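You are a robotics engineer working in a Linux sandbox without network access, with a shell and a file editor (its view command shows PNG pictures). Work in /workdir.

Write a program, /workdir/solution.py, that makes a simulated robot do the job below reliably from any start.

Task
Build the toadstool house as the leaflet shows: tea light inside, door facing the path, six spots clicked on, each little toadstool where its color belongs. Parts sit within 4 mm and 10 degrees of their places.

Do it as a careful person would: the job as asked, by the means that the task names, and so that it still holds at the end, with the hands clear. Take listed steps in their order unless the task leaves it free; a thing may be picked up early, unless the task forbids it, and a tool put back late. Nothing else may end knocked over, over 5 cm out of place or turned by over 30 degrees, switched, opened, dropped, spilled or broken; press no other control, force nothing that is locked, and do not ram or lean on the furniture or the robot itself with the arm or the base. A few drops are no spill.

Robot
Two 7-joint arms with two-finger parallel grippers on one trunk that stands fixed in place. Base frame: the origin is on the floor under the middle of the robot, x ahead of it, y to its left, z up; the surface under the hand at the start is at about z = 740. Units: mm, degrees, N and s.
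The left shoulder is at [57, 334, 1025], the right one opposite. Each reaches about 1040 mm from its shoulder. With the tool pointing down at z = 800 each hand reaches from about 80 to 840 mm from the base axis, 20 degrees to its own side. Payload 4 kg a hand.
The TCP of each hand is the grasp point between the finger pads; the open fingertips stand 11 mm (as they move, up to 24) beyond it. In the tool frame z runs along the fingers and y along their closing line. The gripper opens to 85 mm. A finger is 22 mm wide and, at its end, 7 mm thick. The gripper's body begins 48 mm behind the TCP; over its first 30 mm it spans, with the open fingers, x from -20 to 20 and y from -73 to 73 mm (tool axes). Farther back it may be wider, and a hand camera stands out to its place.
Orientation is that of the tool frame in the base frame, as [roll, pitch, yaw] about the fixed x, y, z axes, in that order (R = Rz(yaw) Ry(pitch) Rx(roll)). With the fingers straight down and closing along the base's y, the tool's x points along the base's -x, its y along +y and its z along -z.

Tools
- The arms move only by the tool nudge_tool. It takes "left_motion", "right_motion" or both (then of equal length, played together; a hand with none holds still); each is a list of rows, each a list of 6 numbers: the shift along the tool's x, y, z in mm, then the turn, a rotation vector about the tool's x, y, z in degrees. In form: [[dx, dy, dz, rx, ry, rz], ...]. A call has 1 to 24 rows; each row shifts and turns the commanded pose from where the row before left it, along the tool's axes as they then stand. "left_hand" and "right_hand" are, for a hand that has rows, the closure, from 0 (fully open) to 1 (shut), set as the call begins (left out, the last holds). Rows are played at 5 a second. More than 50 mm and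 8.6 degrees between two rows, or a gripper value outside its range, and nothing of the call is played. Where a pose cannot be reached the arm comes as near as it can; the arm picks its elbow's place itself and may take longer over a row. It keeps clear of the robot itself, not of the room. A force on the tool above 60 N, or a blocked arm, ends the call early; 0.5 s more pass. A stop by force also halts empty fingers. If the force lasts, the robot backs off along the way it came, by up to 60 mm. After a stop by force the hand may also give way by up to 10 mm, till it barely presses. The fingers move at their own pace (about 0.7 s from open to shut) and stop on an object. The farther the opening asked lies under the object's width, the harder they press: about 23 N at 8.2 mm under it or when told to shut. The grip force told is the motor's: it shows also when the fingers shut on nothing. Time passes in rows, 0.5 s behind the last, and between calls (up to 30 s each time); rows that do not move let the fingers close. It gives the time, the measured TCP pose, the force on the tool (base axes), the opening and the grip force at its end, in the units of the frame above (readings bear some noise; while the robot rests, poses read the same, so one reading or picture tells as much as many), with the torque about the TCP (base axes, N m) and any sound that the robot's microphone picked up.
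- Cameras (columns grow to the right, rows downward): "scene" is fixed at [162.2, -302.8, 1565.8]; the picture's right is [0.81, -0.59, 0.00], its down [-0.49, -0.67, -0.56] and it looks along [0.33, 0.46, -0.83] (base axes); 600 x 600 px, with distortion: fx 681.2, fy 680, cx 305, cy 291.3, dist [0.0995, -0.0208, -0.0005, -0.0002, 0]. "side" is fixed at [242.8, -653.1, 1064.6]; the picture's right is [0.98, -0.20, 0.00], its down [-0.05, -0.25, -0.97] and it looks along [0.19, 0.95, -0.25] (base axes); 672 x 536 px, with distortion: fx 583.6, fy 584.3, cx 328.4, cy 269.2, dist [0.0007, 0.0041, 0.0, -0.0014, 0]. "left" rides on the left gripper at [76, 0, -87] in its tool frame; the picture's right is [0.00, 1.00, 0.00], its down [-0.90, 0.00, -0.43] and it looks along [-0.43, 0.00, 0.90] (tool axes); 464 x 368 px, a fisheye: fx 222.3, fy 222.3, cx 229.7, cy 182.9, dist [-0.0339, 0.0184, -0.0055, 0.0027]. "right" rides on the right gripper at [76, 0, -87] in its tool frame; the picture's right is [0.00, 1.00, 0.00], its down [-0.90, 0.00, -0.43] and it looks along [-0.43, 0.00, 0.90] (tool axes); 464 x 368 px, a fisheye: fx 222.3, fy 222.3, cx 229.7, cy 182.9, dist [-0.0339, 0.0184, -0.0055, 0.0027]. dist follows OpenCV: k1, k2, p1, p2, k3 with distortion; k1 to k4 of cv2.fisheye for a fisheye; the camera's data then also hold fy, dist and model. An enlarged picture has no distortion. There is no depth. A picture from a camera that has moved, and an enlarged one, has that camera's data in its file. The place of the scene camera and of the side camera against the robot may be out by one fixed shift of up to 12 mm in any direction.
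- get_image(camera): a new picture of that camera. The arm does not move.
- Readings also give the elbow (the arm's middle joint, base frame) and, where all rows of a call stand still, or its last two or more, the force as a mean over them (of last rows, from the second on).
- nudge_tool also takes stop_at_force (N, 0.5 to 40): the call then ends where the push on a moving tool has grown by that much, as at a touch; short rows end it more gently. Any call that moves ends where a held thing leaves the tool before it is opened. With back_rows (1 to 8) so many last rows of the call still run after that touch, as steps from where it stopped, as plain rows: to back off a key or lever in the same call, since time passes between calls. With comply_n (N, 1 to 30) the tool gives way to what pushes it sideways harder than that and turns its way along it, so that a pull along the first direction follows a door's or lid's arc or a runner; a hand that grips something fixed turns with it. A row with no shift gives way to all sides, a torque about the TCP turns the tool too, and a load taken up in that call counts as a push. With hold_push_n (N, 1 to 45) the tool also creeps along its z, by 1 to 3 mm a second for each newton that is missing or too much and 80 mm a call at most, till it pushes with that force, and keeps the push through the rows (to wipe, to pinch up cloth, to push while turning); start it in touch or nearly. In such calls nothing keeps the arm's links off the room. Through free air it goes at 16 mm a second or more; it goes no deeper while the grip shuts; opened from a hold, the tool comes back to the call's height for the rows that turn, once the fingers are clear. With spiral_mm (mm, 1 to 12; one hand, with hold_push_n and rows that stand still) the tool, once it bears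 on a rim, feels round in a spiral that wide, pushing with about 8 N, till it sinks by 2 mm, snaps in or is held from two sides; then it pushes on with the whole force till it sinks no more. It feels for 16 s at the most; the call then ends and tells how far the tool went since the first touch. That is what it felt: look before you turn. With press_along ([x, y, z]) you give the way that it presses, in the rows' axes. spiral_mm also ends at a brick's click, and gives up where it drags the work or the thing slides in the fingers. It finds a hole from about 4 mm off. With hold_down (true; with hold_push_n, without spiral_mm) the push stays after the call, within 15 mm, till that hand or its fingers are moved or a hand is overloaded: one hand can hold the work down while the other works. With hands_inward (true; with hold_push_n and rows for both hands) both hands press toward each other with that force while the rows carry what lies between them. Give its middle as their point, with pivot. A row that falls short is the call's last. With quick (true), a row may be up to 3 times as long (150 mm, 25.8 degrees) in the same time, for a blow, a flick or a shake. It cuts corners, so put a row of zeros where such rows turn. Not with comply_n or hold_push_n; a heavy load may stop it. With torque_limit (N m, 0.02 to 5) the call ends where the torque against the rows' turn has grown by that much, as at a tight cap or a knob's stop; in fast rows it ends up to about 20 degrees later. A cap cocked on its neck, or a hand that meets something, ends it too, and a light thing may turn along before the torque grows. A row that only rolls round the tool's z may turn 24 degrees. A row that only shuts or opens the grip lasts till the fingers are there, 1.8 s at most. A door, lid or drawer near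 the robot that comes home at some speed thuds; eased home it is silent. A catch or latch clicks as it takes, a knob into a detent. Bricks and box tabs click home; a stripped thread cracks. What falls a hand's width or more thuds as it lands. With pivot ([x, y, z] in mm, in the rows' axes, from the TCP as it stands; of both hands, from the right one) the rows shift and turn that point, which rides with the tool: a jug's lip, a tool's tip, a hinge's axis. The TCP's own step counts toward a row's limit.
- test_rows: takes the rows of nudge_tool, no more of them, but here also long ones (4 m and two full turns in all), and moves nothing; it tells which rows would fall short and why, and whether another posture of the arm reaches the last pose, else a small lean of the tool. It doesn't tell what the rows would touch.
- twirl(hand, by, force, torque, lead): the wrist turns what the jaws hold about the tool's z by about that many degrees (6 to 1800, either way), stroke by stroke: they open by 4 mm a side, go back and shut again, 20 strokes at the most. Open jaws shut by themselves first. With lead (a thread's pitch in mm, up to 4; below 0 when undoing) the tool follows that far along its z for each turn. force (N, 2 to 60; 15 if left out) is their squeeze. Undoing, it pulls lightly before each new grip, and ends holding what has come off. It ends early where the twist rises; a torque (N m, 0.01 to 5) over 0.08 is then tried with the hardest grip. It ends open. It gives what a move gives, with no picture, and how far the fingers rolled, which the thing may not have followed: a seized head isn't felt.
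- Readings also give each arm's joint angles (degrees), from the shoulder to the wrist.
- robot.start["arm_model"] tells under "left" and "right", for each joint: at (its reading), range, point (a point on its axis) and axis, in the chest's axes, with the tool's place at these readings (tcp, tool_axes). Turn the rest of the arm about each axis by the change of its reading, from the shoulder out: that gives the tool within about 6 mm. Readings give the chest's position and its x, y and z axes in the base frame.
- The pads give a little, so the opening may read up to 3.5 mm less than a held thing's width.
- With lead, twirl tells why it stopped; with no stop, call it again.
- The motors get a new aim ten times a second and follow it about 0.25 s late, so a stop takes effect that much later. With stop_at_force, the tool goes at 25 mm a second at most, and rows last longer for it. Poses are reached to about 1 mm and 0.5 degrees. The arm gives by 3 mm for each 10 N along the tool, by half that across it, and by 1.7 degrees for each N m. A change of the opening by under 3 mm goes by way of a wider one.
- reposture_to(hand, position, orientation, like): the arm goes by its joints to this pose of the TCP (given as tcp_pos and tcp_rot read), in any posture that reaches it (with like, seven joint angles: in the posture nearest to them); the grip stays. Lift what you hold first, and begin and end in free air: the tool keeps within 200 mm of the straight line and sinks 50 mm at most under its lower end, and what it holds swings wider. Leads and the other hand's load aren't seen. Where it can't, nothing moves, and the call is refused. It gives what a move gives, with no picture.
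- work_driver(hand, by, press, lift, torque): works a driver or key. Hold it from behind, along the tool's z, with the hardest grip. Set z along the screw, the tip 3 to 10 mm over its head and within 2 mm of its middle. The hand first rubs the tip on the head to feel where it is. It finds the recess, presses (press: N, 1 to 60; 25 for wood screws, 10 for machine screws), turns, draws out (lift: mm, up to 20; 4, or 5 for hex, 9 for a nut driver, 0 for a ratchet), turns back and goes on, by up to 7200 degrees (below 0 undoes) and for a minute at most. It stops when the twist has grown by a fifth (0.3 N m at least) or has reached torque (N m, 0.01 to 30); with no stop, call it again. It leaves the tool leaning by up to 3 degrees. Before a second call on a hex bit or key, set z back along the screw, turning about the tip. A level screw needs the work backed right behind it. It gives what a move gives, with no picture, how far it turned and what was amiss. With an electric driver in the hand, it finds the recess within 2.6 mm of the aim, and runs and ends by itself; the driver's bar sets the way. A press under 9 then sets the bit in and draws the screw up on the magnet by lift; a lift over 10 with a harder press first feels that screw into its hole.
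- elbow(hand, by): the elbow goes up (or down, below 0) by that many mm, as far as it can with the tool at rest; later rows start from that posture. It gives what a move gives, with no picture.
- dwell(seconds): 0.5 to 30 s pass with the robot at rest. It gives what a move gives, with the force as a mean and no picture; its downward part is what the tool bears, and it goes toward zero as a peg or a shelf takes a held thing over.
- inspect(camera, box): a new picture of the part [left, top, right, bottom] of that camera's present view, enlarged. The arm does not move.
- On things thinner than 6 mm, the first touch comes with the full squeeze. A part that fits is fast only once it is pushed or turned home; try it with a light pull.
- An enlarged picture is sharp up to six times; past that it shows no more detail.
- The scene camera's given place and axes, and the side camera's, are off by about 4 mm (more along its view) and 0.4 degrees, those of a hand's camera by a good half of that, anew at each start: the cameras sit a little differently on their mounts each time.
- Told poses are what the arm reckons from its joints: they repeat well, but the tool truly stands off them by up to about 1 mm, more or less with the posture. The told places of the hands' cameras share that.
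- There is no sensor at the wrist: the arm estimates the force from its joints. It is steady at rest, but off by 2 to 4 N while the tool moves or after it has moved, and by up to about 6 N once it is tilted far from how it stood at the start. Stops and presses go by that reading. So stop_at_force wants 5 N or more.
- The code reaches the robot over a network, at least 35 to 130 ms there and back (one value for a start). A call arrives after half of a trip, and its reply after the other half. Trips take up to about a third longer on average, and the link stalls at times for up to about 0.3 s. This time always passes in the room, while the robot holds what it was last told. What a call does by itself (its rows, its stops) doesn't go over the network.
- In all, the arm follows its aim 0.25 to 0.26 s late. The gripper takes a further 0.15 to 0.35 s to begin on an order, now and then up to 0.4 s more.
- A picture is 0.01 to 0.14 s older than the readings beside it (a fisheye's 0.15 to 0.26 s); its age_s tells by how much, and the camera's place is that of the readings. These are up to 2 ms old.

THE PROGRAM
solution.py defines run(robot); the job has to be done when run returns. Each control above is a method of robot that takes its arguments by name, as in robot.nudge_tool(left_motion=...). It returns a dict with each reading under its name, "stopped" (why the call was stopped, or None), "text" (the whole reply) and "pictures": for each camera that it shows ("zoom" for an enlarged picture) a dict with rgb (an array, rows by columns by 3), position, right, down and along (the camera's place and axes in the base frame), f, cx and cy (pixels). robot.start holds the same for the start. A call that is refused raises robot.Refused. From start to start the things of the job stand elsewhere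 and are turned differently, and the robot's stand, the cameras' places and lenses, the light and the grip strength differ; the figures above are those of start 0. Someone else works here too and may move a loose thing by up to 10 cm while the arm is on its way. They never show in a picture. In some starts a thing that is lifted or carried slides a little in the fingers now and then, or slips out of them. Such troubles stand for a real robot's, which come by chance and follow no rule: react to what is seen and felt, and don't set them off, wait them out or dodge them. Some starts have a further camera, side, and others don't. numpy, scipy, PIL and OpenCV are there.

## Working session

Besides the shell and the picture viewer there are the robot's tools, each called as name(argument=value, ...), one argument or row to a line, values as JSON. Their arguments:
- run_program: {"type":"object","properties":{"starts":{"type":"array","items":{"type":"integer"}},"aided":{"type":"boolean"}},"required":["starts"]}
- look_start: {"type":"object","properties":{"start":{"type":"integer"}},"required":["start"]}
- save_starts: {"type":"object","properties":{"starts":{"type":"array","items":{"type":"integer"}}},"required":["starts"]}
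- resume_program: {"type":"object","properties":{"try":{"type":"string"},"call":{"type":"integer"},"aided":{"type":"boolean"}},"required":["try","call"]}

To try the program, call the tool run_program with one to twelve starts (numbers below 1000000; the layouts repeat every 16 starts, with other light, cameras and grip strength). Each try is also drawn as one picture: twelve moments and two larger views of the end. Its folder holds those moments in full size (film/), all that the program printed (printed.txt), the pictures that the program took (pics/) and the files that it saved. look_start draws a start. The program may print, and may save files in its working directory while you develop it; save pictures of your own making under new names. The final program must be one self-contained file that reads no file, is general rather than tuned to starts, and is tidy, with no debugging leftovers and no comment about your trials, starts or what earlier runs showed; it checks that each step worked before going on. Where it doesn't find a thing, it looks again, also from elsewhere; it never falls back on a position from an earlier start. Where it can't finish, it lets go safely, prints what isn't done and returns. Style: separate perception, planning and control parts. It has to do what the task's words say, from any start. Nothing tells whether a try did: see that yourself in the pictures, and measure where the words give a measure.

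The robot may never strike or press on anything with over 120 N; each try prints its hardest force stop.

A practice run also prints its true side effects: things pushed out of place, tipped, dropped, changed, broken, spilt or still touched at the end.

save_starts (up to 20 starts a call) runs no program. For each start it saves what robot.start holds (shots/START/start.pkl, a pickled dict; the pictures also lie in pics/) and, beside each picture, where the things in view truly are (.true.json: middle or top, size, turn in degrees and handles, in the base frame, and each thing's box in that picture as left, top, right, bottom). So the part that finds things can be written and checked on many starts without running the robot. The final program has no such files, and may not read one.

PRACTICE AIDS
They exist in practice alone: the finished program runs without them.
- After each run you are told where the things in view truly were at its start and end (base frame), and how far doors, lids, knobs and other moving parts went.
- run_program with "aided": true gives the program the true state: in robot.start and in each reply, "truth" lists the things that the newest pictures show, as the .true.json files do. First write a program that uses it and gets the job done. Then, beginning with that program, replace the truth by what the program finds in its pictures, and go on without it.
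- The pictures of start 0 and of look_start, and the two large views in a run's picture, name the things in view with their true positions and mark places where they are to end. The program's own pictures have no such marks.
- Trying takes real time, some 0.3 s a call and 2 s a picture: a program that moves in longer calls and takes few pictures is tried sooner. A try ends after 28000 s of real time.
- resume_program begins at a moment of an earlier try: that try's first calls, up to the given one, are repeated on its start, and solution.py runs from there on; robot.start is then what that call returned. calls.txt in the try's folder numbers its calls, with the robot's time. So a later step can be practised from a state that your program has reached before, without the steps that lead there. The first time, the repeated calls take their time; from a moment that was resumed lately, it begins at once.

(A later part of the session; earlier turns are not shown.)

```bash
cd /workdir && cat src/e_plan.py src/f_control.py
```

```text
# =============================================================================
# Planning: reach, room, grasps and paths
# =============================================================================

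UPPER_ARM, FOREARM, WRIST_TO_TCP = 421.0, 314.0, 309.5
DOWN = np.diag([1.0, -1.0, -1.0])       # fingers down, the camera on the far side
CRUISE = 70.0                           # least height over the table on longer ways


def orientation(heading, lean=(0, 0)):
    """The hand with its camera side toward the heading, then leant by a level rotation vector."""
    return turn((*lean, 0)) @ turn(Z * heading) @ DOWN


def heading_and_lean(frame):
    lean = turn_vector(turn_onto(-Z, frame[:3, 2]))
    return yaw_of(turn(-lean) @ frame[:3, :3]), lean[:2]


def posture(shoulder, hands):
    """With the elbow up: the distance from shoulder to wrist, the wrist's bend and its roll."""
    along, camera_side = hands[..., :3, 2], hands[..., :3, 0]
    to_wrist = hands[..., :3, 3] - WRIST_TO_TCP * along - shoulder
    distance = np.linalg.norm(to_wrist, axis=-1, keepdims=True)
    line = to_wrist / distance
    ahead = (UPPER_ARM ** 2 - FOREARM ** 2 + distance ** 2) / (2 * distance)
    elbow = ahead * line + np.sqrt((UPPER_ARM ** 2 - ahead ** 2).clip(0)) * unit(Z - line * line[..., 2:])
    forearm = unit(to_wrist - elbow)
    outer = unit(forearm - along * np.sum(forearm * along, -1, keepdims=True))
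    side = np.where(np.sum(outer * np.cross(along, np.cross(line, Z)), -1) > 0, -1, 1)
    outer = outer * side[..., None]
    roll = np.arctan2(-np.sum(np.cross(outer, camera_side) * along, -1), np.sum(outer * camera_side, -1))
    return distance[..., 0], side * angle_between(forearm, along), np.degrees(roll)


def reach_cost(shoulder, hands):
    """How awkward these poses are for an arm; infinite where it cannot take them."""
    distance, bend, roll = posture(shoulder, hands)
    wrist = hands[..., :3, 3] - WRIST_TO_TCP * hands[..., :3, 2]
    cost = (0.2 * (distance - 660).clip(0) + 0.1 * (380 - distance).clip(0) + 0.25 * (22 - bend).clip(0)
            + 0.02 * np.abs(roll) + 0.2 * (np.abs(roll) - 115).clip(0)
            + 0.03 * (-np.sign(shoulder[1]) * wrist[..., 1]).clip(0))
    able = (distance < 724) & (distance > 230) & (np.abs(bend) < 108) & (np.abs(roll) < 160) & (wrist[..., 0] > 170)
    return np.where(able, cost, np.inf)


def straight_path(shoulder, start, goal, mm=40.0, degrees=8.0):
    """Poses along a straight line; the hand turns the way that keeps its roll in range."""
    def unwound(hand):
        heading, lean = heading_and_lean(hand)
        outward = hand[:3, 3] - WRIST_TO_TCP * hand[:3, 2] - shoulder
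        expected = np.degrees(np.arctan2(outward[1], outward[0])) + posture(shoulder, hand)[2]
        return np.r_[hand[:3, 3], expected + wrap(heading - expected), lean]

    first, last = unwound(start), unwound(goal)
    if np.linalg.norm(turn_vector(inverse(start) @ goal)) < 15:
        last[3] = first[3] + wrap(last[3] - first[3])
    change = last - first
    turning = np.hypot(change[3], np.linalg.norm(change[4:]))
    steps = int(max(np.linalg.norm(change[:3]) / mm, turning / degrees)) + 1
    return [pose(orientation(v[3], v[4:]), v[:3]) for v in np.linspace(first, last, steps + 1)]


@functools.lru_cache(128)
def hand_points(opening, widest):
    """Points that cover the hand, and how much room each wants under it."""
    points, room = [], []
    for box in hand_boxes(opening, widest):
        pad = box[2][1] > fingertip(opening) - 10
        spacing = 3 if pad else 6 if box[2][1] > -70 else 12
        axes = [np.linspace(low, high, int((high - low) / spacing) + 2) for low, high in box]
        grid = np.stack(np.meshgrid(*axes, indexing="ij"), -1)
        shell = np.ones(grid.shape[:3], bool)
        shell[1:-1, 1:-1, 1:-1] = False
        points.append(grid[shell])
        room.append(np.full(shell.sum(), 1.1 if pad else 4.0))
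    return np.vstack(points), np.concatenate(room)


class Obstacles:
    """The height of everything on the table, mm by mm, grown sideways by three margins."""
    MARGINS = (1, 3, 8)

    def __init__(self, world, without=None):
        self.table = world.table
        heights = np.kron(world.clutter + world.table, np.ones((int(MAP_STEP),) * 2)).astype(np.float32)
        self.limit = np.array(heights.shape) - 1
        for shape, frame in world.bodies(without=without):
            points = apply(frame, shape.skin).astype(np.float32)
            np.maximum.at(heights, self.cells(points), points[:, 2])
        self.layers = {margin: cv2.dilate(heights, cv2.getStructuringElement(cv2.MORPH_ELLIPSE, (2 * margin + 1,) * 2))
                       for margin in self.MARGINS}

    def cells(self, points):
        cells = np.clip((points[..., :2] - FIELD[0] + 0.5).astype(int), 0, self.limit)
        return cells[..., 0], cells[..., 1]

    def lift_needed(self, hands, points, room, margin):
        """By how much each pose must rise for the points (hand frame) to have their room."""
        placed = points @ np.swapaxes(hands[..., :3, :3], -1, -2) + hands[..., None, :3, 3]
        return np.max(self.layers[margin][self.cells(placed)] + room - placed[..., 2], axis=-1)

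    def free_places(self, radius):
        """Places on the bare table, 20 mm apart, and the room around each."""
        room = ndimage.distance_transform_edt(np.pad(np.abs(self.layers[1][::4, ::4] - self.table) < 0.5, 1))
        room = 4 * room[1:-1:5, 1:-1:5]
        cells = np.argwhere(room > radius)
        return FIELD[0] + 20.0 * cells, room[tuple(cells.T)]

    def path(self, shoulder, start, goal, points):
        """A way over the obstacles for the hand and its load (points in the hand's frame)."""
        hands = np.array(straight_path(shoulder, start, goal, 12, 4))
        lifts = self.lift_needed(hands, points, 12, 8).clip(0)
        lowest = (points @ hands[:, 2, :3].T).min(0) + hands[:, 2, 3]
        from_ends = np.minimum(*[np.linalg.norm(hands[:, :2, 3] - end[:2, 3], axis=1) for end in (start, goal)])
        lifts = np.maximum(lifts, (self.table + CRUISE - lowest) * (from_ends > 20))
        heights = hands[:, 2, 3] + ndimage.maximum_filter1d(lifts, 5)
        hands[:, 2, 3] = np.minimum(np.maximum.accumulate(heights), np.maximum.accumulate(heights[::-1])[::-1])
        return [start, hands[0], *hands, hands[-1], goal]


@dataclass
class Grasp:
    hand: np.ndarray            # the hand's pose in the part's frame
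    centre: np.ndarray          # the point between the pads, in the part's frame
    width: float
    cost: float = 0.0


@functools.lru_cache(None)
def grasps_of(kind):
    result = []
    tilts = [0, *[sign * tilt for tilt in (10, 20, *range(30, 181, 15)) for sign in (1, -1)]]
    for grip, tilt, flip in itertools.product(kind.grips, tilts, (1,) if kind.symmetry % 2 == 0 else (1, -1)):
        if not grip.tilts[0] <= tilt <= grip.tilts[1]:
            continue
        rotation = turn(grip.across * tilt) @ np.c_[np.cross(flip * grip.across, -Z), flip * grip.across, -Z]
        for aside, share in itertools.product((0, 5, -5), (1, 0.75, 0.5, 0.3)):
            tcp = grip.centre - rotation @ (aside, 0, fingertip(grip.width) - share * grip.depth)
            cost = grip.cost + 1.2 * abs(aside) + 30 * (1 - share) ** 2 + 8 * (1 - share)
            result.append(Grasp(pose(rotation, tcp), np.array(grip.centre), grip.width, cost))
    return result


def equivalents(kind, frame):
    """The poses in which a part looks the same as in this one."""
    return np.array([frame @ flat_pose(0, 0, 0, 360 * k / kind.symmetry) for k in range(kind.symmetry)])


@dataclass
class Transfer:
    """One arm takes a part from one pose to another with one grasp."""
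    arm: object
    grasp: Grasp
    start: np.ndarray           # the part's poses, turned to suit the grasp
    goal: np.ndarray
    opening: float              # of the fingers, on the way down and on letting go
    release: float
    cost: float


TAKING = ((16, 8, 0), (16, 3, 3), (9, 3, 8), (8, 1, 22), (5, 1, 35))     # extra opening, margin, cost
LEAVING = ((6, 8, 0), (6, 3, 3), (5, 1, 14))
HOVER = 60.0


def pose_costs(arm, hands, per_degree, skew=0.2):
    """What speaks against an arm's gripping in these poses, whatever stands around."""
    tilt = angle_between(hands[:, :3, 2], -Z)
    raised = hands.copy()
    raised[:, 2, 3] += HOVER + 20
    cost = per_degree * tilt + 0.004 * tilt ** 2 + np.maximum(reach_cost(arm.shoulder, hands),
                                                              reach_cost(arm.shoulder, raised))
    for refused in arm.refused:
        cost[(np.linalg.norm(hands[:, :3, 3] - refused[:3, 3], axis=1) < 40)
             & (np.einsum("nij,ij->n", hands[:, :3, :3], refused[:3, :3]) > 2.9)] = np.inf
    return np.where((tilt < 68) & (np.abs(hands[:, 2, 1]) < skew), cost, np.inf)


def room_costs(obstacles, hands, wanted, width, choices):
    """For each wanted pose the cost of the best opening that has room there, and that opening."""
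    costs, openings = np.full(len(hands), np.inf), np.zeros(len(hands))
    for extra, margin, cost in choices[::-1]:
        free = np.zeros(len(hands), bool)
        free[wanted] = obstacles.lift_needed(hands[wanted], *hand_points(width, width + extra), margin) <= 0
        costs[free], openings[free], wanted = cost, width + extra, free
    return costs, openings


def plan_transfer(arms, obstacles, kind, frame, goals, limit=170.0):
    """The cheapest way to take a part from its pose to one of the goals, or None."""
    starts = equivalents(kind, frame)
    options, by_rotation = [], {}
    for arm, grasp in itertools.product(arms, grasps_of(kind)):
        key = arm, grasp.hand[:3, :3].tobytes()
        if key not in by_rotation:
            picks = starts @ grasp.hand
            swing = np.degrees(np.arccos(((np.einsum("nij,ij->n", picks[:, :3, :3], arm.hand[:3, :3]) - 1) / 2).clip(-1, 1)))
            by_rotation[key] = (pose_costs(arm, picks, 0.15) + 0.02 * swing + (5 if arm.parked else 0),
                                pose_costs(arm, goals @ grasp.hand, 0.3))
        taking, leaving = by_rotation[key]
        options.append((grasp.cost + taking.min() + leaving.min(), arm, grasp, taking, leaving))
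    best = None
    for bound, arm, grasp, taking, leaving in sorted(options, key=lambda option: option[0]):
        if bound >= limit:
            break
        room, releases = room_costs(obstacles, goals @ grasp.hand, leaving - leaving.min() < limit - bound,
                                    grasp.width, LEAVING)
        leaving = leaving + room
        room, openings = room_costs(obstacles, starts @ grasp.hand, grasp.cost + taking + leaving.min() < limit,
                                    grasp.width, TAKING)
        swing = angle_between((starts @ grasp.hand)[:, None, :3, 0], (goals @ grasp.hand)[None, :, :3, 0])
        total = grasp.cost + (taking + room)[:, None] + leaving + 0.02 * swing
        i, j = np.unravel_index(total.argmin(), total.shape)
        if total[i, j] < limit:
            best = Transfer(arm, grasp, starts[i], goals[j], openings[i], releases[j], total[i, j])
            limit = best.cost - 2
    return best


def plan_set_down(arms, obstacles, thing, rest, toward, apart=0.0):
    """A transfer to a free place on the table, where the part will lie so and be handy for the goal."""
    kind = thing.kind
    places, room = obstacles.free_places(kind.shape.radius + 16)
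    taker, placer = [min(arms, key=lambda arm: np.linalg.norm(arm.shoulder[:2] - at[:2])) for at in (thing.middle, toward)]
    away = np.linalg.norm(places - thing.middle[:2], axis=1)
    merit = np.minimum(room, 80) - 0.04 * away - 1000 * (away < apart)
    for arm in (taker, placer):
        distance = np.linalg.norm(places - arm.shoulder[:2], axis=1)
        merit -= 0.3 * (distance - 600).clip(0) + 0.2 * (420 - distance).clip(0)
    plans = []
    for _ in range(min(4, len(places))):
        place = places[merit.argmax()]
        merit[np.linalg.norm(places - place, axis=1) < 70] -= 1000
        goals = np.array([resting_pose(kind, rest, place, obstacles.table, yaw) for yaw in range(0, 360, 15)])
        plans.append(plan_transfer(arms, obstacles, kind, thing.frame, goals))
        if plans[-1] and plans[-1].cost < 60:
            break
    return min(filter(None, plans), key=lambda plan: plan.cost, default=None)


def plan_leaving(arm, obstacles, goals):
    """For a load that has slid: the best of the goals and the opening to leave it with, or None."""
    hands = goals @ inverse(arm.load.in_hand)
    costs = pose_costs(arm, hands, 0.3, 0.55) + [0.05 * gap_between(hand, arm.hand)[1] for hand in hands]
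    room, releases = room_costs(obstacles, hands, np.isfinite(costs), round(arm.width), LEAVING)
    best = np.argmin(costs + room)
    return (goals[best], releases[best]) if np.isfinite(costs[best] + room[best]) else None


def plan_put_away(arm, obstacles):
    """A pose at a free place near by in which the arm can leave its load, however it holds it."""
    load, kind = arm.load, arm.load.thing.kind
    places, room = obstacles.free_places(kind.shape.radius + 16)
    merit = np.minimum(room, 70) - 0.1 * np.linalg.norm(places - arm.hand[:2, 3], axis=1)
    options = []
    for place, rest in itertools.product(places[np.argsort(-merit)[:24:4]], range(len(kind.rests))):
        goals = np.vstack([equivalents(kind, resting_pose(kind, rest, place, obstacles.table, yaw))[::1 if rest else ROUND]
                           for yaw in range(0, 360, 30)])
        hands = goals @ inverse(load.in_hand)
        costs = pose_costs(arm, hands, 0.3, 0.55) + 40 * min(rest, 1)
        for k in np.argsort(costs)[:6]:
            lift = obstacles.lift_needed(hands[k], *hand_points(round(arm.width), round(arm.width) + 6), 3)
            options.append((costs[k] + 12 * max(lift, 0), goals[k]))
    return min(options, key=lambda option: option[0])[1]


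def viewpoint(arm, point, distance, headings, leans=(0, 10, 20, 30, 40), sideways=0, off_axis=15):
    """A pose in reach from which the hand's camera looks down on a point, or None."""
    outward = unit(np.r_[point[:2] - arm.shoulder[:2], 0])
    sight = distance * np.array([-np.sin(np.radians(off_axis)), 0, np.cos(np.radians(off_axis))])
    hands, costs = [], []
    for lean, (k, heading) in itertools.product(leans, enumerate(headings)):
        rotation = orientation(heading, (lean * np.cross(outward, Z) + sideways * outward)[:2])
        hands.append(pose(rotation, point - rotation @ (arm.lens.mount[:3, 3] + sight)))
        costs.append(reach_cost(arm.shoulder, hands[-1]) + 1.5 * lean + 3 * k)
    return hands[np.argmin(costs)] if np.isfinite(min(costs)) else None


# =============================================================================
# Control: moving the arms, gripping, pressing and taking pictures
# =============================================================================

STROKE = 85.7                   # the opening that a closure of 0 stands for
TOUCH = 8.0                     # the force that counts as a touch


class Setback(Exception):
    """Something went otherwise than planned, so the robot has to take stock."""


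@dataclass
class Load:
    """A part in the fingers."""
    thing: Thing
    grasp: Grasp
    in_hand: np.ndarray         # its pose in the hand as last seen
    expected: np.ndarray        # and as taken, or as seen after it last slid


def rows_through(poses):
    steps = [inverse(a) @ b for a, b in zip(poses, poses[1:])]
    return [[*map(float, step[:3, 3]), *map(float, turn_vector(step))] for step in steps]


def paced(poses, mm, degrees):
    """Poses along the same way, at most so far apart; a repeated pose becomes a short halt."""
    poses = np.array(poses)
    spans = np.max([gap_between(a, b) for a, b in zip(poses, poses[1:])] / np.array([mm, degrees]), axis=1)
    times = np.r_[0, np.cumsum(np.where(spans < 1e-4, 0.8, spans))]
    ticks = np.linspace(0, times[-1], int(np.ceil(times[-1])) + 1)
    rotations = Slerp(times, Rotation.from_matrix(poses[:, :3, :3]))(ticks).as_matrix()
    places = np.stack([np.interp(ticks, times, poses[:, k, 3]) for k in range(3)], 1)
    return [pose(rotation, place) for rotation, place in zip(rotations, places)]


class Arm:
    def __init__(self, robot, side, readings):
        self.robot, self.side, self.readings = robot, side, readings
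        self.shoulder = np.array([57.0, 334.0 if side == "left" else -334.0, 1025.0])
        self.home = pose(DOWN, (330, 1.6 * self.shoulder[1], 1050))
        self.fisheye = robot.get_image(camera=side)["pictures"][side]
        axes = Rotation.from_matrix(np.transpose([self.fisheye[axis] for axis in ("right", "down", "along")]))
        self.lens = Lens(inverse(self.hand) @ pose(axes.as_matrix(), self.fisheye["position"]))
        self.aim = self.hand    # the commanded pose, which each move reaches with a small chance error
        self.fixes = 1          # how many readings have gone into the aim
        self.parked = False
        self.load = None
        self.sounds = ""
        self.refused = []       # poses that the arm has proved unable to take

    @property
    def hand(self):
        rotation = Rotation.from_euler("xyz", self.readings[self.side + "_tcp_rot"], degrees=True)
        return pose(rotation.as_matrix(), self.readings[self.side + "_tcp_pos"])

    @property
    def width(self):
        return self.readings[self.side + "_width"]

    def outline(self, opening=None):
        """Points that cover the hand and its load, in the hand's frame."""
        widths = sorted(map(round, (self.width, opening or self.width)))
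        points = hand_points(*widths)[0]
        if self.load:
            skin = self.load.thing.kind.shape.skin
            points = np.vstack([points, apply(self.load.in_hand, skin[::len(skin) // 3000 + 1])])
        return points

    def play(self, poses, opening=None, **options):
        """Takes the hand through poses; returns why it stopped before their end, if it did."""
        if opening is not None:
            options[self.side + "_hand"] = float(np.clip(1 - opening / STROKE, 0, 1))
        for first in range(0, len(poses), 24):
            way = [self.aim, *poses[first:first + 24]]
            reply = self.robot.nudge_tool(**{self.side + "_motion": rows_through(way)}, **options)
            self.readings.update(reply)
            self.sounds += str(reply.get("heard", ""))
            self.aim = way[-1]
            if reply["stopped"]:
                self.aim, self.fixes = self.hand, 1
                break
        if self.load and self.width < max(1.2, self.load.grasp.width - 12):
            self.load = None
            raise Setback("a part slipped out of the fingers")
        return reply["stopped"]

    def follow(self, poses, opening=None, pace=40.0):
        """Moves through free air."""
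        for way in (poses, poses[-1:]):
            stopped = self.play(paced([self.aim, *way, way[-1]], pace, 8)[1:], opening)
            if stopped:
                raise Setback(f"the {self.side} arm {stopped}")
            error = inverse(self.aim) @ self.hand
            if max(gap_between(self.aim, self.hand)) < 3:
                self.fixes = min(self.fixes + 1, 4)
                self.aim = self.aim @ small_motion(np.r_[error[:3, 3], turn_vector(error)] / self.fixes)
                return
            self.aim, self.fixes = self.hand, 1
        self.refused.append(poses[-1])
        raise Setback(f"the {self.side} arm fell short")

    def feel_to(self, goal, force=TOUCH, pace=5.0):
        """Moves slowly; returns whether a touch stopped it."""
        return bool(self.play([*paced([self.aim, goal], pace, 4)[1:], goal], stop_at_force=force))

    def set_fingers(self, opening):
        self.play([self.aim] * 4, opening)

    def rise(self, height):
        self.follow([shifted(self.aim, Z * height)], pace=12)

    def reaches(self, poses):
        """Whether the arm can go through these poses, one after the other."""
        way = [self.aim]
        for goal in poses:
            way += straight_path(self.shoulder, way[-1], goal, 250, 45)[1:]
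        reply = self.robot.test_rows(**{self.side + "_motion": rows_through(way)[:24]})
        return "fall short" not in reply["text"]

    def look(self, point, radius):
        """An enlarged picture of what lies within the radius of a point."""
        hand, camera = self.hand, self.fisheye
        local = apply(inverse(hand @ self.lens.mount), point)
        angle = np.radians(angle_between(local, Z))
        spread = angle * np.polyval([*camera["dist"][::-1], 1], angle ** 2)
        centre = camera["f"] * spread * unit(local[:2]) + (camera["cx"], camera["cy"])
        half = max(34, camera["f"] * np.arctan(radius / np.linalg.norm(local)))
        size = np.array(camera["rgb"].shape[1::-1])
        centre = np.clip(centre, 20, size - 20)
        box = np.round([*np.maximum(centre - half, 0), *np.minimum(centre + half, size)]).astype(int)
        picture = self.robot.inspect(camera=self.side, box=box.tolist())["pictures"]["zoom"]
        return View(picture, self.lens, hand, [(hand_shape(round(self.width)), hand)])


class Mover:
    """Takes one hand at a time over the table, clear of all that is known to stand there."""

    def __init__(self, robot, world):
        readings = dict(robot.start)
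        self.arms = [Arm(robot, side, readings) for side in ("left", "right")]
        self.world = world

    def travel(self, arm, goal, opening=None):
        for other in self.arms:
            if other is not arm:
                self.park(other)
        arm.parked = False
        arm.follow(Obstacles(self.world).path(arm.shoulder, arm.aim, goal, arm.outline(opening)), opening)

    def park(self, arm):
        if not arm.parked:
            arm.follow(Obstacles(self.world).path(arm.shoulder, arm.aim, arm.home, arm.outline()))
            arm.parked = True

    def cleared(self, arm, goal):
        """The pose, raised as far as the hand and its load need to be free."""
        return shifted(goal, Z * max(0, Obstacles(self.world).lift_needed(goal, arm.outline(), 12, 8)))
```

```bash
cd /workdir && cat src/g_scout.py src/h_job.py src/z_dev.py
```

```text
# =============================================================================
# Looking around: where the cameras go, and what is made of their pictures
# =============================================================================

TABLE = 740.0
SWEEP = {"right": (-270, -120, 30), "left": (480, 330, 180)}
SWEEP_XS = (370, 560, 750)
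ROUND_TRIP = ((-140, 5, 0), (-70, 5, 20), (0, 5, 0), (0, 32, 0), (70, 5, -20), (140, 5, 0), (140, 30, 0))


def levelled(frame, like):
    return flat_pose(*frame[:2, 3], like[2, 3], yaw_of(frame))


class Scout:
    """Keeps the world's record true, with the cameras on the hands."""

    def __init__(self, mover, world):
        self.mover, self.world = mover, world

    def view_from(self, arm, hand, point, radius):
        self.mover.travel(arm, hand, None if arm.load else FULL_OPENING)
        return arm.look(point, radius)

    def sweep(self):
        """Pictures of the whole table."""
        views = []
        for arm in self.mover.arms[::-1]:
            for row, y in enumerate(SWEEP[arm.side]):
                for x in SWEEP_XS[::-1 if row % 2 else 1]:
                    point = np.array([x, y, TABLE + 5])
                    views.append(self.view_from(arm, viewpoint(arm, point, 315, (0,), off_axis=12), point, 135))
        return views

    def calibrate(self, arm):
        """Looks at the nearer plate from all sides to learn how the camera sits on the hand."""
        plate = min(self.world.things, key=lambda thing: np.linalg.norm(thing.middle[:2] - arm.shoulder[:2]))
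        outward = np.degrees(np.arctan2(*(plate.middle - arm.shoulder)[1::-1]))
        hands = [viewpoint(arm, plate.middle, 245, (outward + heading,), (lean, lean + 12), sideways, 22)
                 for heading, lean, sideways in ROUND_TRIP]
        views = [self.view_from(arm, self.mover.cleared(arm, hand), plate.middle, 125)
                 for hand in hands if hand is not None]
        frame, disagreement = calibrate(arm.lens, views, plate.kind.shape, plate.frame)
        plate.frame = levelled(frame, flat_pose(0, 0, TABLE))
        return disagreement

    def first_survey(self):
        views = self.sweep()
        for arm in self.mover.arms:
            arm.lens.learn_table([view for view in views if view.lens is arm.lens])
        for kind in (BASE, RACK):
            self.world.search(views, kind)
        if not self.world.of(BASE):
            raise Setback("the garden base is not in sight")
        self.world.of(BASE)[0].built = True
        self.world.map_clutter(views)
        for arm in self.mover.arms:
            self.calibrate(arm)
        self.find_parts(views)

    def take_stock(self):
        """Looks over the table anew: the base and the loose things may have been moved."""
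        world, views = self.world, self.sweep()
        base = world.of(BASE)[0]
        seen = world.identify(views, BASE, base.middle[:2], 8, base)
        if seen.quality < FOUND:
            bare = World(world.table)
            bare.search(views, BASE)
            if not bare.things:
                raise Setback("the garden base is not in sight")
            seen = bare.things[0]
        world.move(base, levelled(seen.frame, base.frame))
        for thing in [thing for thing in world.things if not thing.built]:
            seen = world.identify(views, thing.kind, thing.middle[:2], 8, thing)
            world.things.remove(thing)
            if seen.quality > max(FOUND, thing.quality - 0.2):
                world.things.append(seen)
        world.search(views, RACK)
        self.find_parts(views)

    def find_parts(self, views):
        self.world.map_clutter(views)
        for kind in PARTS:
            self.world.search(views, kind)
        self.world.map_clutter(views)

    def locate(self, arm, thing):
        """Corrects a loose part's pose from close by; returns whether it is there."""
        others, radius = self.world.bodies(thing.middle, 80, thing), thing.kind.shape.radius + 22
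        views = [arm.look(thing.middle, radius)]
        for turning in (70, None):
            seen = max(self.world.refined(views, thing, (2, 4), others),
                       self.world.identify(views, thing.kind, thing.middle[:2], 10, thing),
                       key=lambda sighting: sighting.quality)
            if seen.quality > 0.72 or seen.quality < 0.3 or turning is None:
                break
            heading = heading_and_lean(arm.hand)[0]
            hand = viewpoint(arm, thing.middle, 170, (heading + turning, heading - turning))
            if hand is not None:
                views.append(self.view_from(arm, self.mover.cleared(arm, hand), thing.middle, radius))
        if seen.quality > FOUND + 0.05:
            thing.frame, thing.rest, thing.quality = seen.frame, seen.rest, seen.quality
            return True
        self.world.things.remove(thing)
        self.world.mistaken.append(thing)
        return False

    def vantage(self, arm, anchor, seat, goal, entry):
        """A pose near the goal from which the camera sees the seat's surroundings past the load."""
        near = apply(anchor.frame, anchor.kind.shape.patches[0])
        near = near[np.argsort(np.linalg.norm(near - seat, axis=1))[:60]]
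        options = []
        for back in (0, 25, 50, 80, 110):
            hand = self.mover.cleared(arm, shifted(goal, Z * (entry + 22) - back * unit(goal[:3, 0] * (1, 1, 0))))
            screens = [(hand_shape(round(arm.width)), hand), (arm.load.thing.kind.shape, hand @ arm.load.in_hand)]
            share = 1 - hidden(apply(hand, arm.lens.mount[:3, 3]), near, screens).mean()
            options.append((100 * min(share, 0.7) - 0.1 * back - 0.1 * reach_cost(arm.shoulder, hand), hand))
        return max(options, key=lambda option: option[0])[1]

    def sight_anchor(self, arm, anchor, seat, doubt):
        """The pose of what a part goes onto, as this arm sees it around the seat."""
        view = arm.look(seat, 55)
        if arm.load:
            view.screens.append((arm.load.thing.kind.shape, view.hand @ arm.load.in_hand))
        others = self.world.bodies(seat, 80, anchor)
        fit = fit_edges([view], anchor.kind.shape, anchor.frame, (doubt, doubt, 0.5, 0.15, 0.15, 0.8 * doubt),
                        pose(at=seat), others)
        if fit.support < 0.3 or fit.samples < 80:
            return None
        self.world.move(anchor, levelled(fit.frame, anchor.frame))
        return fit.frame

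    def sight_load(self, arm):
        """Corrects the pose of the held part in the hand; returns whether it has slid."""
        load, hand = arm.load, arm.hand
        kind, frame = load.thing.kind, hand @ load.expected
        fit = fit_held(arm.look(apply(frame, kind.shape.middle), kind.shape.radius + 9), kind, frame, load.grasp.centre)
        if fit.support < 0.45:
            return True
        load.in_hand = inverse(hand) @ fit.frame
        shift, turning = gap_between(*[frame @ pose(at=load.grasp.centre) for frame in (load.expected, load.in_hand)])
        if shift > 1.8 or turning > 3.5:
            load.expected = load.in_hand
        return load.expected is load.in_hand

    def sight_seated(self, arm, kind, seat):
        """Whether a part that has been let go sits at its seat."""
        views = [arm.look(apply(seat, kind.shape.middle), kind.shape.radius + 15)]
        fit = fit_edges(views, kind.shape, seat, (1.2, 1.2, 1.2, 2, 2, 1.5), others=self.world.bodies(seat[:3, 3], 80))
        shift = np.linalg.norm(apply(fit.frame, kind.shape.middle) - apply(seat, kind.shape.middle))
        return fit.support > 0.55 and shift < 3.5 and lean_of(fit.frame) < 8


# =============================================================================
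# The job
# =============================================================================

class Builder:
    def __init__(self, robot):
        self.world = World(TABLE)
        self.mover = Mover(robot, self.world)
        self.scout = Scout(self.mover, self.world)
        self.todo = leaflet_steps()

    def seat_of(self, step):
        return self.world.of(step.onto)[0].frame @ step.seat

    def plan_direct(self, step, thing, arms, limit=100.0):
        goals = equivalents(step.kind, self.seat_of(step))
        return plan_transfer(arms, Obstacles(self.world, thing), step.kind, thing.frame, goals, limit)

    def plan_aside(self, step, thing, arms):
        obstacles = Obstacles(self.world, thing)
        for rest in range(thing.rest + 1):
            transfer = plan_set_down(arms, obstacles, thing, rest, self.seat_of(step)[:3, 3])
            if transfer:
                return transfer

    def approach(self, thing, planner):
        """Brings a hand over a part, looks at it there and returns the transfer for it, if any."""
        arms = self.mover.arms
        transfer = planner(thing, arms)
        for _ in range(6):
            if transfer is None:
                return None
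            arm, taking, leaving = transfer.arm, transfer.start @ transfer.grasp.hand, transfer.goal @ transfer.grasp.hand
            above = [shifted(hand, Z * HOVER) for hand in (taking, leaving)]
            if not arm.reaches([above[0], taking, above[0], above[1], leaving]):
                arm.refused.append(leaving if arm.reaches([above[0], taking]) else taking)
                transfer = planner(thing, arms)
                continue
            self.mover.travel(arm, above[0], transfer.opening)
            if not self.scout.locate(arm, thing):
                raise Setback(f"the {thing.kind.name} is not where it was")
            transfer = planner(thing, arms)
            if transfer and transfer.arm is arm:
                shift, turning = gap_between(arm.hand, shifted(transfer.start @ transfer.grasp.hand, Z * HOVER))
                if shift < 12 and turning < 20:
                    return transfer

    def take(self, thing, transfer):
        arm, grasp = transfer.arm, transfer.grasp
        hand = transfer.start @ grasp.hand
        arm.follow([shifted(hand, Z * HOVER), shifted(hand, Z * 25)], transfer.opening, 15)
        if not arm.feel_to(hand):
            arm.set_fingers(0)
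        if not max(1.2, grasp.width - 4) < arm.width < grasp.width + 3:
            arm.set_fingers(max(transfer.opening, arm.width + 4))
            arm.rise(HOVER)
            raise Setback(f"the fingers did not get hold of the {thing.kind.name}")
        miss = apply(inverse(arm.hand) @ transfer.start, grasp.centre) - apply(inverse(grasp.hand), grasp.centre)
        self.world.things.remove(thing)
        in_hand = shifted(inverse(grasp.hand), miss * (1, 0, 1))
        arm.load = Load(thing, grasp, in_hand, in_hand)
        if arm.feel_to(shifted(arm.aim, Z * 20), 15):
            self.let_go(arm, transfer.opening)
            raise Setback(f"the {thing.kind.name} does not come free")

    def let_go(self, arm, opening):
        arm.load = None
        arm.set_fingers(opening)
        arm.rise(HOVER)

    def set_down(self, arm, goal):
        """Leaves the load on the table in that pose."""
        thing = arm.load.thing
        self.mover.travel(arm, self.mover.cleared(arm, shifted(goal @ inverse(arm.load.in_hand), Z * 15)))
        self.scout.sight_load(arm)
        hand = goal @ inverse(arm.load.in_hand)
        arm.follow([shifted(hand, Z * (arm.aim[2, 3] - hand[2, 3]))])
        arm.feel_to(shifted(hand, -Z * 4), 6, 3)
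        self.let_go(arm, arm.width + 7)
        self.world.things.append(Thing(thing.kind, goal, rest_of(thing.kind, goal), thing.quality))

    def press_home(self, arm, step, goal):
        """Lowers the load into its seat; returns whether it went all the way."""
        ready = shifted(goal, Z * (step.kind.entry + 5))
        arm.follow([ready])
        arm.sounds = ""
        for force in (TOUCH, 14):
            arm.feel_to(shifted(goal, -Z * (2.5 + 0.3 * force)), force, 3)
            if "snap" in arm.sounds if step.clicks else arm.hand[2, 3] - goal[2, 3] < 1.8:
                return True
        arm.feel_to(ready, 15)
        return False

    def insert(self, step, transfer):
        """Carries the load to its seat, lines it up by sight, lowers it in and checks that it sits."""
        arm, kind, anchor = transfer.arm, step.kind, self.world.of(step.onto)[0]
        seat, release = inverse(anchor.frame) @ transfer.goal, transfer.release
        mouth = transfer.goal[:3, 3] + Z * kind.entry
        self.mover.travel(arm, self.scout.vantage(arm, anchor, mouth, transfer.goal @ inverse(arm.load.in_hand), kind.entry))
        seen = self.scout.sight_anchor(arm, anchor, mouth, 1.5)
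        if seen is None:
            raise Setback(f"the {anchor.kind.name} is not where it was")
        for _ in range(8):
            if self.scout.sight_load(arm):
                leaving = plan_leaving(arm, Obstacles(self.world), equivalents(kind, anchor.frame @ seat))
                if leaving is None:
                    raise Setback(f"the {kind.name} has slid too far in the fingers")
                seat, release = inverse(anchor.frame) @ leaving[0], leaving[1]
            ready = shifted(seen @ seat @ inverse(arm.load.in_hand), Z * (kind.entry + 5))
            if max(gap_between(arm.aim, ready)) > 3:
                self.mover.travel(arm, ready)
                continue
            again = self.scout.sight_anchor(arm, anchor, mouth, 0.5)
            seen = seen if again is None else again
            if self.press_home(arm, step, seen @ seat @ inverse(arm.load.in_hand)):
                break
        else:
            raise Setback(f"the {kind.name} does not go in")
        self.let_go(arm, release)
        if "pop" in arm.sounds or not self.scout.sight_seated(arm, kind, anchor.frame @ seat):
            raise Setback(f"the {kind.name} does not sit in its place")
        self.world.things.append(Thing(kind, anchor.frame @ seat, built=True))

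    def move_aside(self, thing, planner):
        transfer = self.approach(thing, planner)
        if transfer:
            self.take(thing, transfer)
            self.set_down(transfer.arm, transfer.goal)
        return transfer is not None

    def make_room(self, thing):
        """Moves away a loose part that stands too near for the fingers."""
        def apart(other):
            return np.linalg.norm(other.middle[:2] - thing.middle[:2]) - other.kind.shape.radius

        def planner(other, arms):
            return plan_set_down(arms, Obstacles(self.world, other), other, other.rest, other.middle, 60)

        neighbours = [other for other in self.world.things if other.kind in PARTS and not other.built and other is not thing]
        return any(self.move_aside(other, planner) for other in sorted(neighbours, key=apart) if apart(other) < 70)

    def build(self, step):
        """Does one step: in one go if it can, else after setting a part down more handily."""
        for _ in range(7):
            things = sorted(self.world.loose(step.kind), key=lambda thing: -thing.quality)
            if not things:
                raise Setback(f"no {step.kind.name} is in sight")
            plans = [self.plan_direct(step, thing, self.mover.arms) for thing in things]
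            thing = things[np.argmin([plan.cost - 100 * min(thing.quality, 0.75) if plan else np.inf
                                      for thing, plan in zip(things, plans)])]
            transfer = self.approach(thing, functools.partial(self.plan_direct, step))
            if transfer:
                self.take(thing, transfer)
                return self.insert(step, transfer)
            if not (self.move_aside(thing, functools.partial(self.plan_aside, step)) or self.make_room(thing)):
                break
        raise Setback(f"no way was found to take the {step.kind.name}")

    def recover(self):
        """Gets back to a known state: the table looked over and the hands empty."""
        self.scout.take_stock()
        for arm in self.mover.arms:
            if arm.load:
                self.set_down(arm, plan_put_away(arm, Obstacles(self.world)))

    def work(self):
        if not self.world.things:
            self.scout.first_survey()
        setbacks = 0
        while self.todo and setbacks < 4:
            try:
                if setbacks:
                    self.recover()
                self.build(self.todo[0])
                self.todo.pop(0)
                setbacks = 0
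            except Setback as setback:
                print(f"Setback: {setback}.")
                setbacks += 1
        for arm in self.mover.arms:
            self.mover.park(arm)


def run(robot):
    Builder(robot).work()


# ---- dev hooks ----
import pickle, time, os, traceback
np.set_printoptions(precision=2, suppress=True, linewidth=200)
_T0 = time.time(); _N = dict(calls=0, fit=0); _LOGF = open("log.txt", "w"); _FITS = []
def LOG(*a):
    print("%4.0f c%d" % (time.time() - _T0, _N["calls"]), *a, file=_LOGF, flush=True)
_NAMES = {id(k.shape): k.name for k in (BASE, RACK, *PARTS)}
def _body(b):
    return (_NAMES.get(id(b[0])) or next(w for w in range(90) if len(b[0].solids) == 8 and abs(b[0].solids[0].rings[1, 0, 1] - w / 2) < .01), b[1])
def _pack(v):
    return dict(png=cv2.imencode(".png", v.rgb)[1], f=v.f, centre=v.centre, hand=v.hand, mount=v.lens.mount, table=v.lens.table, screens=[_body(b) for b in v.screens])
_CHAIN = {}
class _Robot:
    def __init__(s, r): s.r, s.start, s.Refused = r, r.start, r.Refused
    def __getattr__(s, name):
        def call(**k):
            _N["calls"] += 1
            r = getattr(s.r, name)(**k)
            side = "left" if "left_motion" in k else "right"
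            if name == "nudge_tool":
                opt = {a: round(b, 2) if isinstance(b, float) else b for a, b in k.items() if "motion" not in a}
                extra = [a + ": " + str(r[a]).replace("the force on the tool changed by as much as was asked; the commanded pose now lies on the row's line, as far along as the tool got", "TOUCH") for a in r if a not in ("text", "pictures", "clock", "truth") and not a.startswith(("left_", "right_", "chest")) and r[a] and not isinstance(r[a], list) and not a.startswith("stopped in")]
                H = pose(Rotation.from_euler("xyz", r[side + "_tcp_rot"], degrees=True).as_matrix(), r[side + "_tcp_pos"])
                C = _CHAIN.get(side)
                for row in k[side + "_motion"] if C is not None else (): C = C @ small_motion(np.array(row))
                C = _CHAIN[side] = H if C is None or r["stopped"] else C
                extra.append("chain %s %s" % (np.round(H[:3, 3] - C[:3, 3], 1), np.round(turn_vector(H @ inverse(C)), 1)))
                LOG("  ", side[0], len(k[side + "_motion"]), opt, np.array(r[side + "_tcp_pos"]), "w", r[side + "_width"], "F", np.array(r[side + "_force"]), *extra)
            if name == "test_rows" and "short" in r["text"]: LOG("   test", r["text"][:300])
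            return r
        return call
def _wrap(cls, name, before=None, after=None):
    f = getattr(cls, name)
    def g(*a, **k):
        if before: before(*a, **k)
        r = f(*a, **k)
        if after: after(r, *a, **k)
        return r
    setattr(cls, name, g)
_fit_edges = fit_edges; _CTX = [None]
def _record(views, shape, frame, spread, axes, others, fit, **more):
    ax = pose(at=frame[:3, 3]) if axes is None else axes
    d = inverse(ax) @ fit.frame @ inverse(frame) @ ax
    _N["fit"] += 1
    LOG("   fit%d" % _N["fit"], _CTX[0], _NAMES.get(id(shape)), "sup %.2f n %d" % (fit.support, fit.samples), d[:3, 3], turn_vector(d))
    with open("fits.pkl", "ab") as f:
        pickle.dump(dict(n=_N["fit"], ctx=_CTX[0], views=[_pack(v) for v in views], kind=_NAMES.get(id(shape)), frame=frame, spread=spread, axes=axes, others=[_body(b) for b in others], fit=fit.frame, support=fit.support, **more), f)
def fit_edges(views, shape, frame, spread, axes=None, others=()):
    fit = _fit_edges(views, shape, frame, spread, axes, others)
    if _CTX[0] and _CTX[0] != "load": _record(views, shape, frame, spread, axes, others, fit)
    return fit
_fit_held = fit_held
def fit_held(view, kind, frame, pivot):
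    fit = _fit_held(view, kind, frame, pivot)
    _record([view], kind.shape, frame, None, pose(view.hand[:3, :3], apply(frame, pivot)), (), fit, pivot=pivot)
    return fit
for _n in [n for n in dir(Scout) if n.startswith("sight_")]:
    _wrap(Scout, _n, lambda *a, _n=_n, **k: _CTX.__setitem__(0, _n[6:]), lambda *a, **k: _CTX.__setitem__(0, None))
_LAST = {}
_wrap(Arm, "look", None, lambda v, *a, **k: _LAST.__setitem__("view", v))
def _located(r, scout, arm, thing, *a, **k):
    _N["fit"] += 1; old = _LAST["frame"]
    LOG("   fit%d" % _N["fit"], "locate", thing.kind.name, r, "q %.2f rest %d" % (thing.quality, thing.rest), thing.middle, thing.frame[:3, 3] - old[:3, 3], "%.1f" % gap_between(old, thing.frame)[1])
    with open("fits.pkl", "ab") as f:
        pickle.dump(dict(n=_N["fit"], ctx="locate", views=[_pack(_LAST["view"])], kind=thing.kind.name, frame=old, others=[_body(b) for b in scout.world.bodies(thing.middle, 80, thing)], fit=thing.frame, support=thing.quality), f)
_wrap(Scout, "locate", lambda s, arm, thing, *a, **k: (_LAST.__setitem__("frame", thing.frame), _CTX.__setitem__(0, None)), _located)
_wrap(Arm, "follow", None, lambda r, arm, poses, *a, **k: max(gap_between(arm.hand, poses[-1])) > 1.2 and LOG("      err", arm.hand[:3, 3] - poses[-1][:3, 3], "%.2f" % gap_between(arm.hand, poses[-1])[1]))
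_wrap(Builder, "press_home", None, lambda r, b, arm, step, goal: LOG("   PRESS", r, arm.hand[:3, 3] - goal[:3, 3], arm.sounds))
_wrap(Arm, "feel_to", None, lambda r, arm, goal, *a, **k: r and LOG("      left", arm.hand[:3, 3] - goal[:3, 3], "%.2f" % gap_between(arm.hand, goal)[1]))
_wrap(Scout, "calibrate", None, lambda r, s, arm: LOG("calibrated", arm.side, r))
def _dump_views(views, *a, **k):
    pickle.dump([_pack(v) for v in views], open("sweep%d.pkl" % _N["calls"], "wb"))
_wrap(Scout, "sweep", None, _dump_views)
_wrap(Scout, "find_parts", None, lambda r, s, *a: LOG("parts", [(t.kind.name[:6], round(float(t.quality), 2), t.rest, *map(int, t.middle[:2])) for t in s.world.things if not t.built]))
def _desc(p):
    a, b = p.start @ p.grasp.hand, p.goal @ p.grasp.hand
    return "%s cost %.0f (w%.0f g%.0f tilt %.0f/%.0f open %.0f/%.0f) to %s" % (p.arm.side, p.cost, p.grasp.width, p.grasp.cost, angle_between(a[:3, 2], -Z), angle_between(b[:3, 2], -Z), p.opening - p.grasp.width, p.release - p.grasp.width, p.goal[:3, 3])
_wrap(Builder, "take", lambda b, thing, p: LOG("take", thing.kind.name, _desc(p)))
_KINDS = {k.name: k for k in (BASE, RACK, *PARTS)}
def _snapshot(b, step):
    LOG("STEP", 18 - len(b.todo), step.kind.name)
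    pickle.dump(dict(clutter=b.world.clutter, things=[(t.kind.name, t.frame, t.rest, t.quality, t.built) for t in b.world.things], todo=len(b.todo),
                     arms=[(a.lens.mount, a.lens.table, a.parked, a.refused) for a in b.mover.arms]), open("state%d.pkl" % _N["calls"], "wb"))
_wrap(Builder, "build", _snapshot)
_setback_init = Setback.__init__
def _setback(s, *a): LOG("SETBACK", *a); _setback_init(s, *a)
Setback.__init__ = _setback
def run(robot):
    b = Builder(_Robot(robot))
    if RESUME and robot.start["clock"] > 1:
        s = pickle.load(open(RESUME, "rb")); b.world.clutter = s["clutter"]; b.todo = b.todo[-s["todo"]:]
        b.world.things = [Thing(_KINDS[n], *r) for n, *r in s["things"]]
        for a, (m, t, p, r) in zip(b.mover.arms, s["arms"]): a.lens.mount, a.lens.table, a.parked, a.refused = m, t, p, r
    try: b.work()
    except Exception:
        LOG(traceback.format_exc()); print(traceback.format_exc()[-600:])
    print("time %.0f calls %d" % (time.time() - _T0, _N["calls"]))
```

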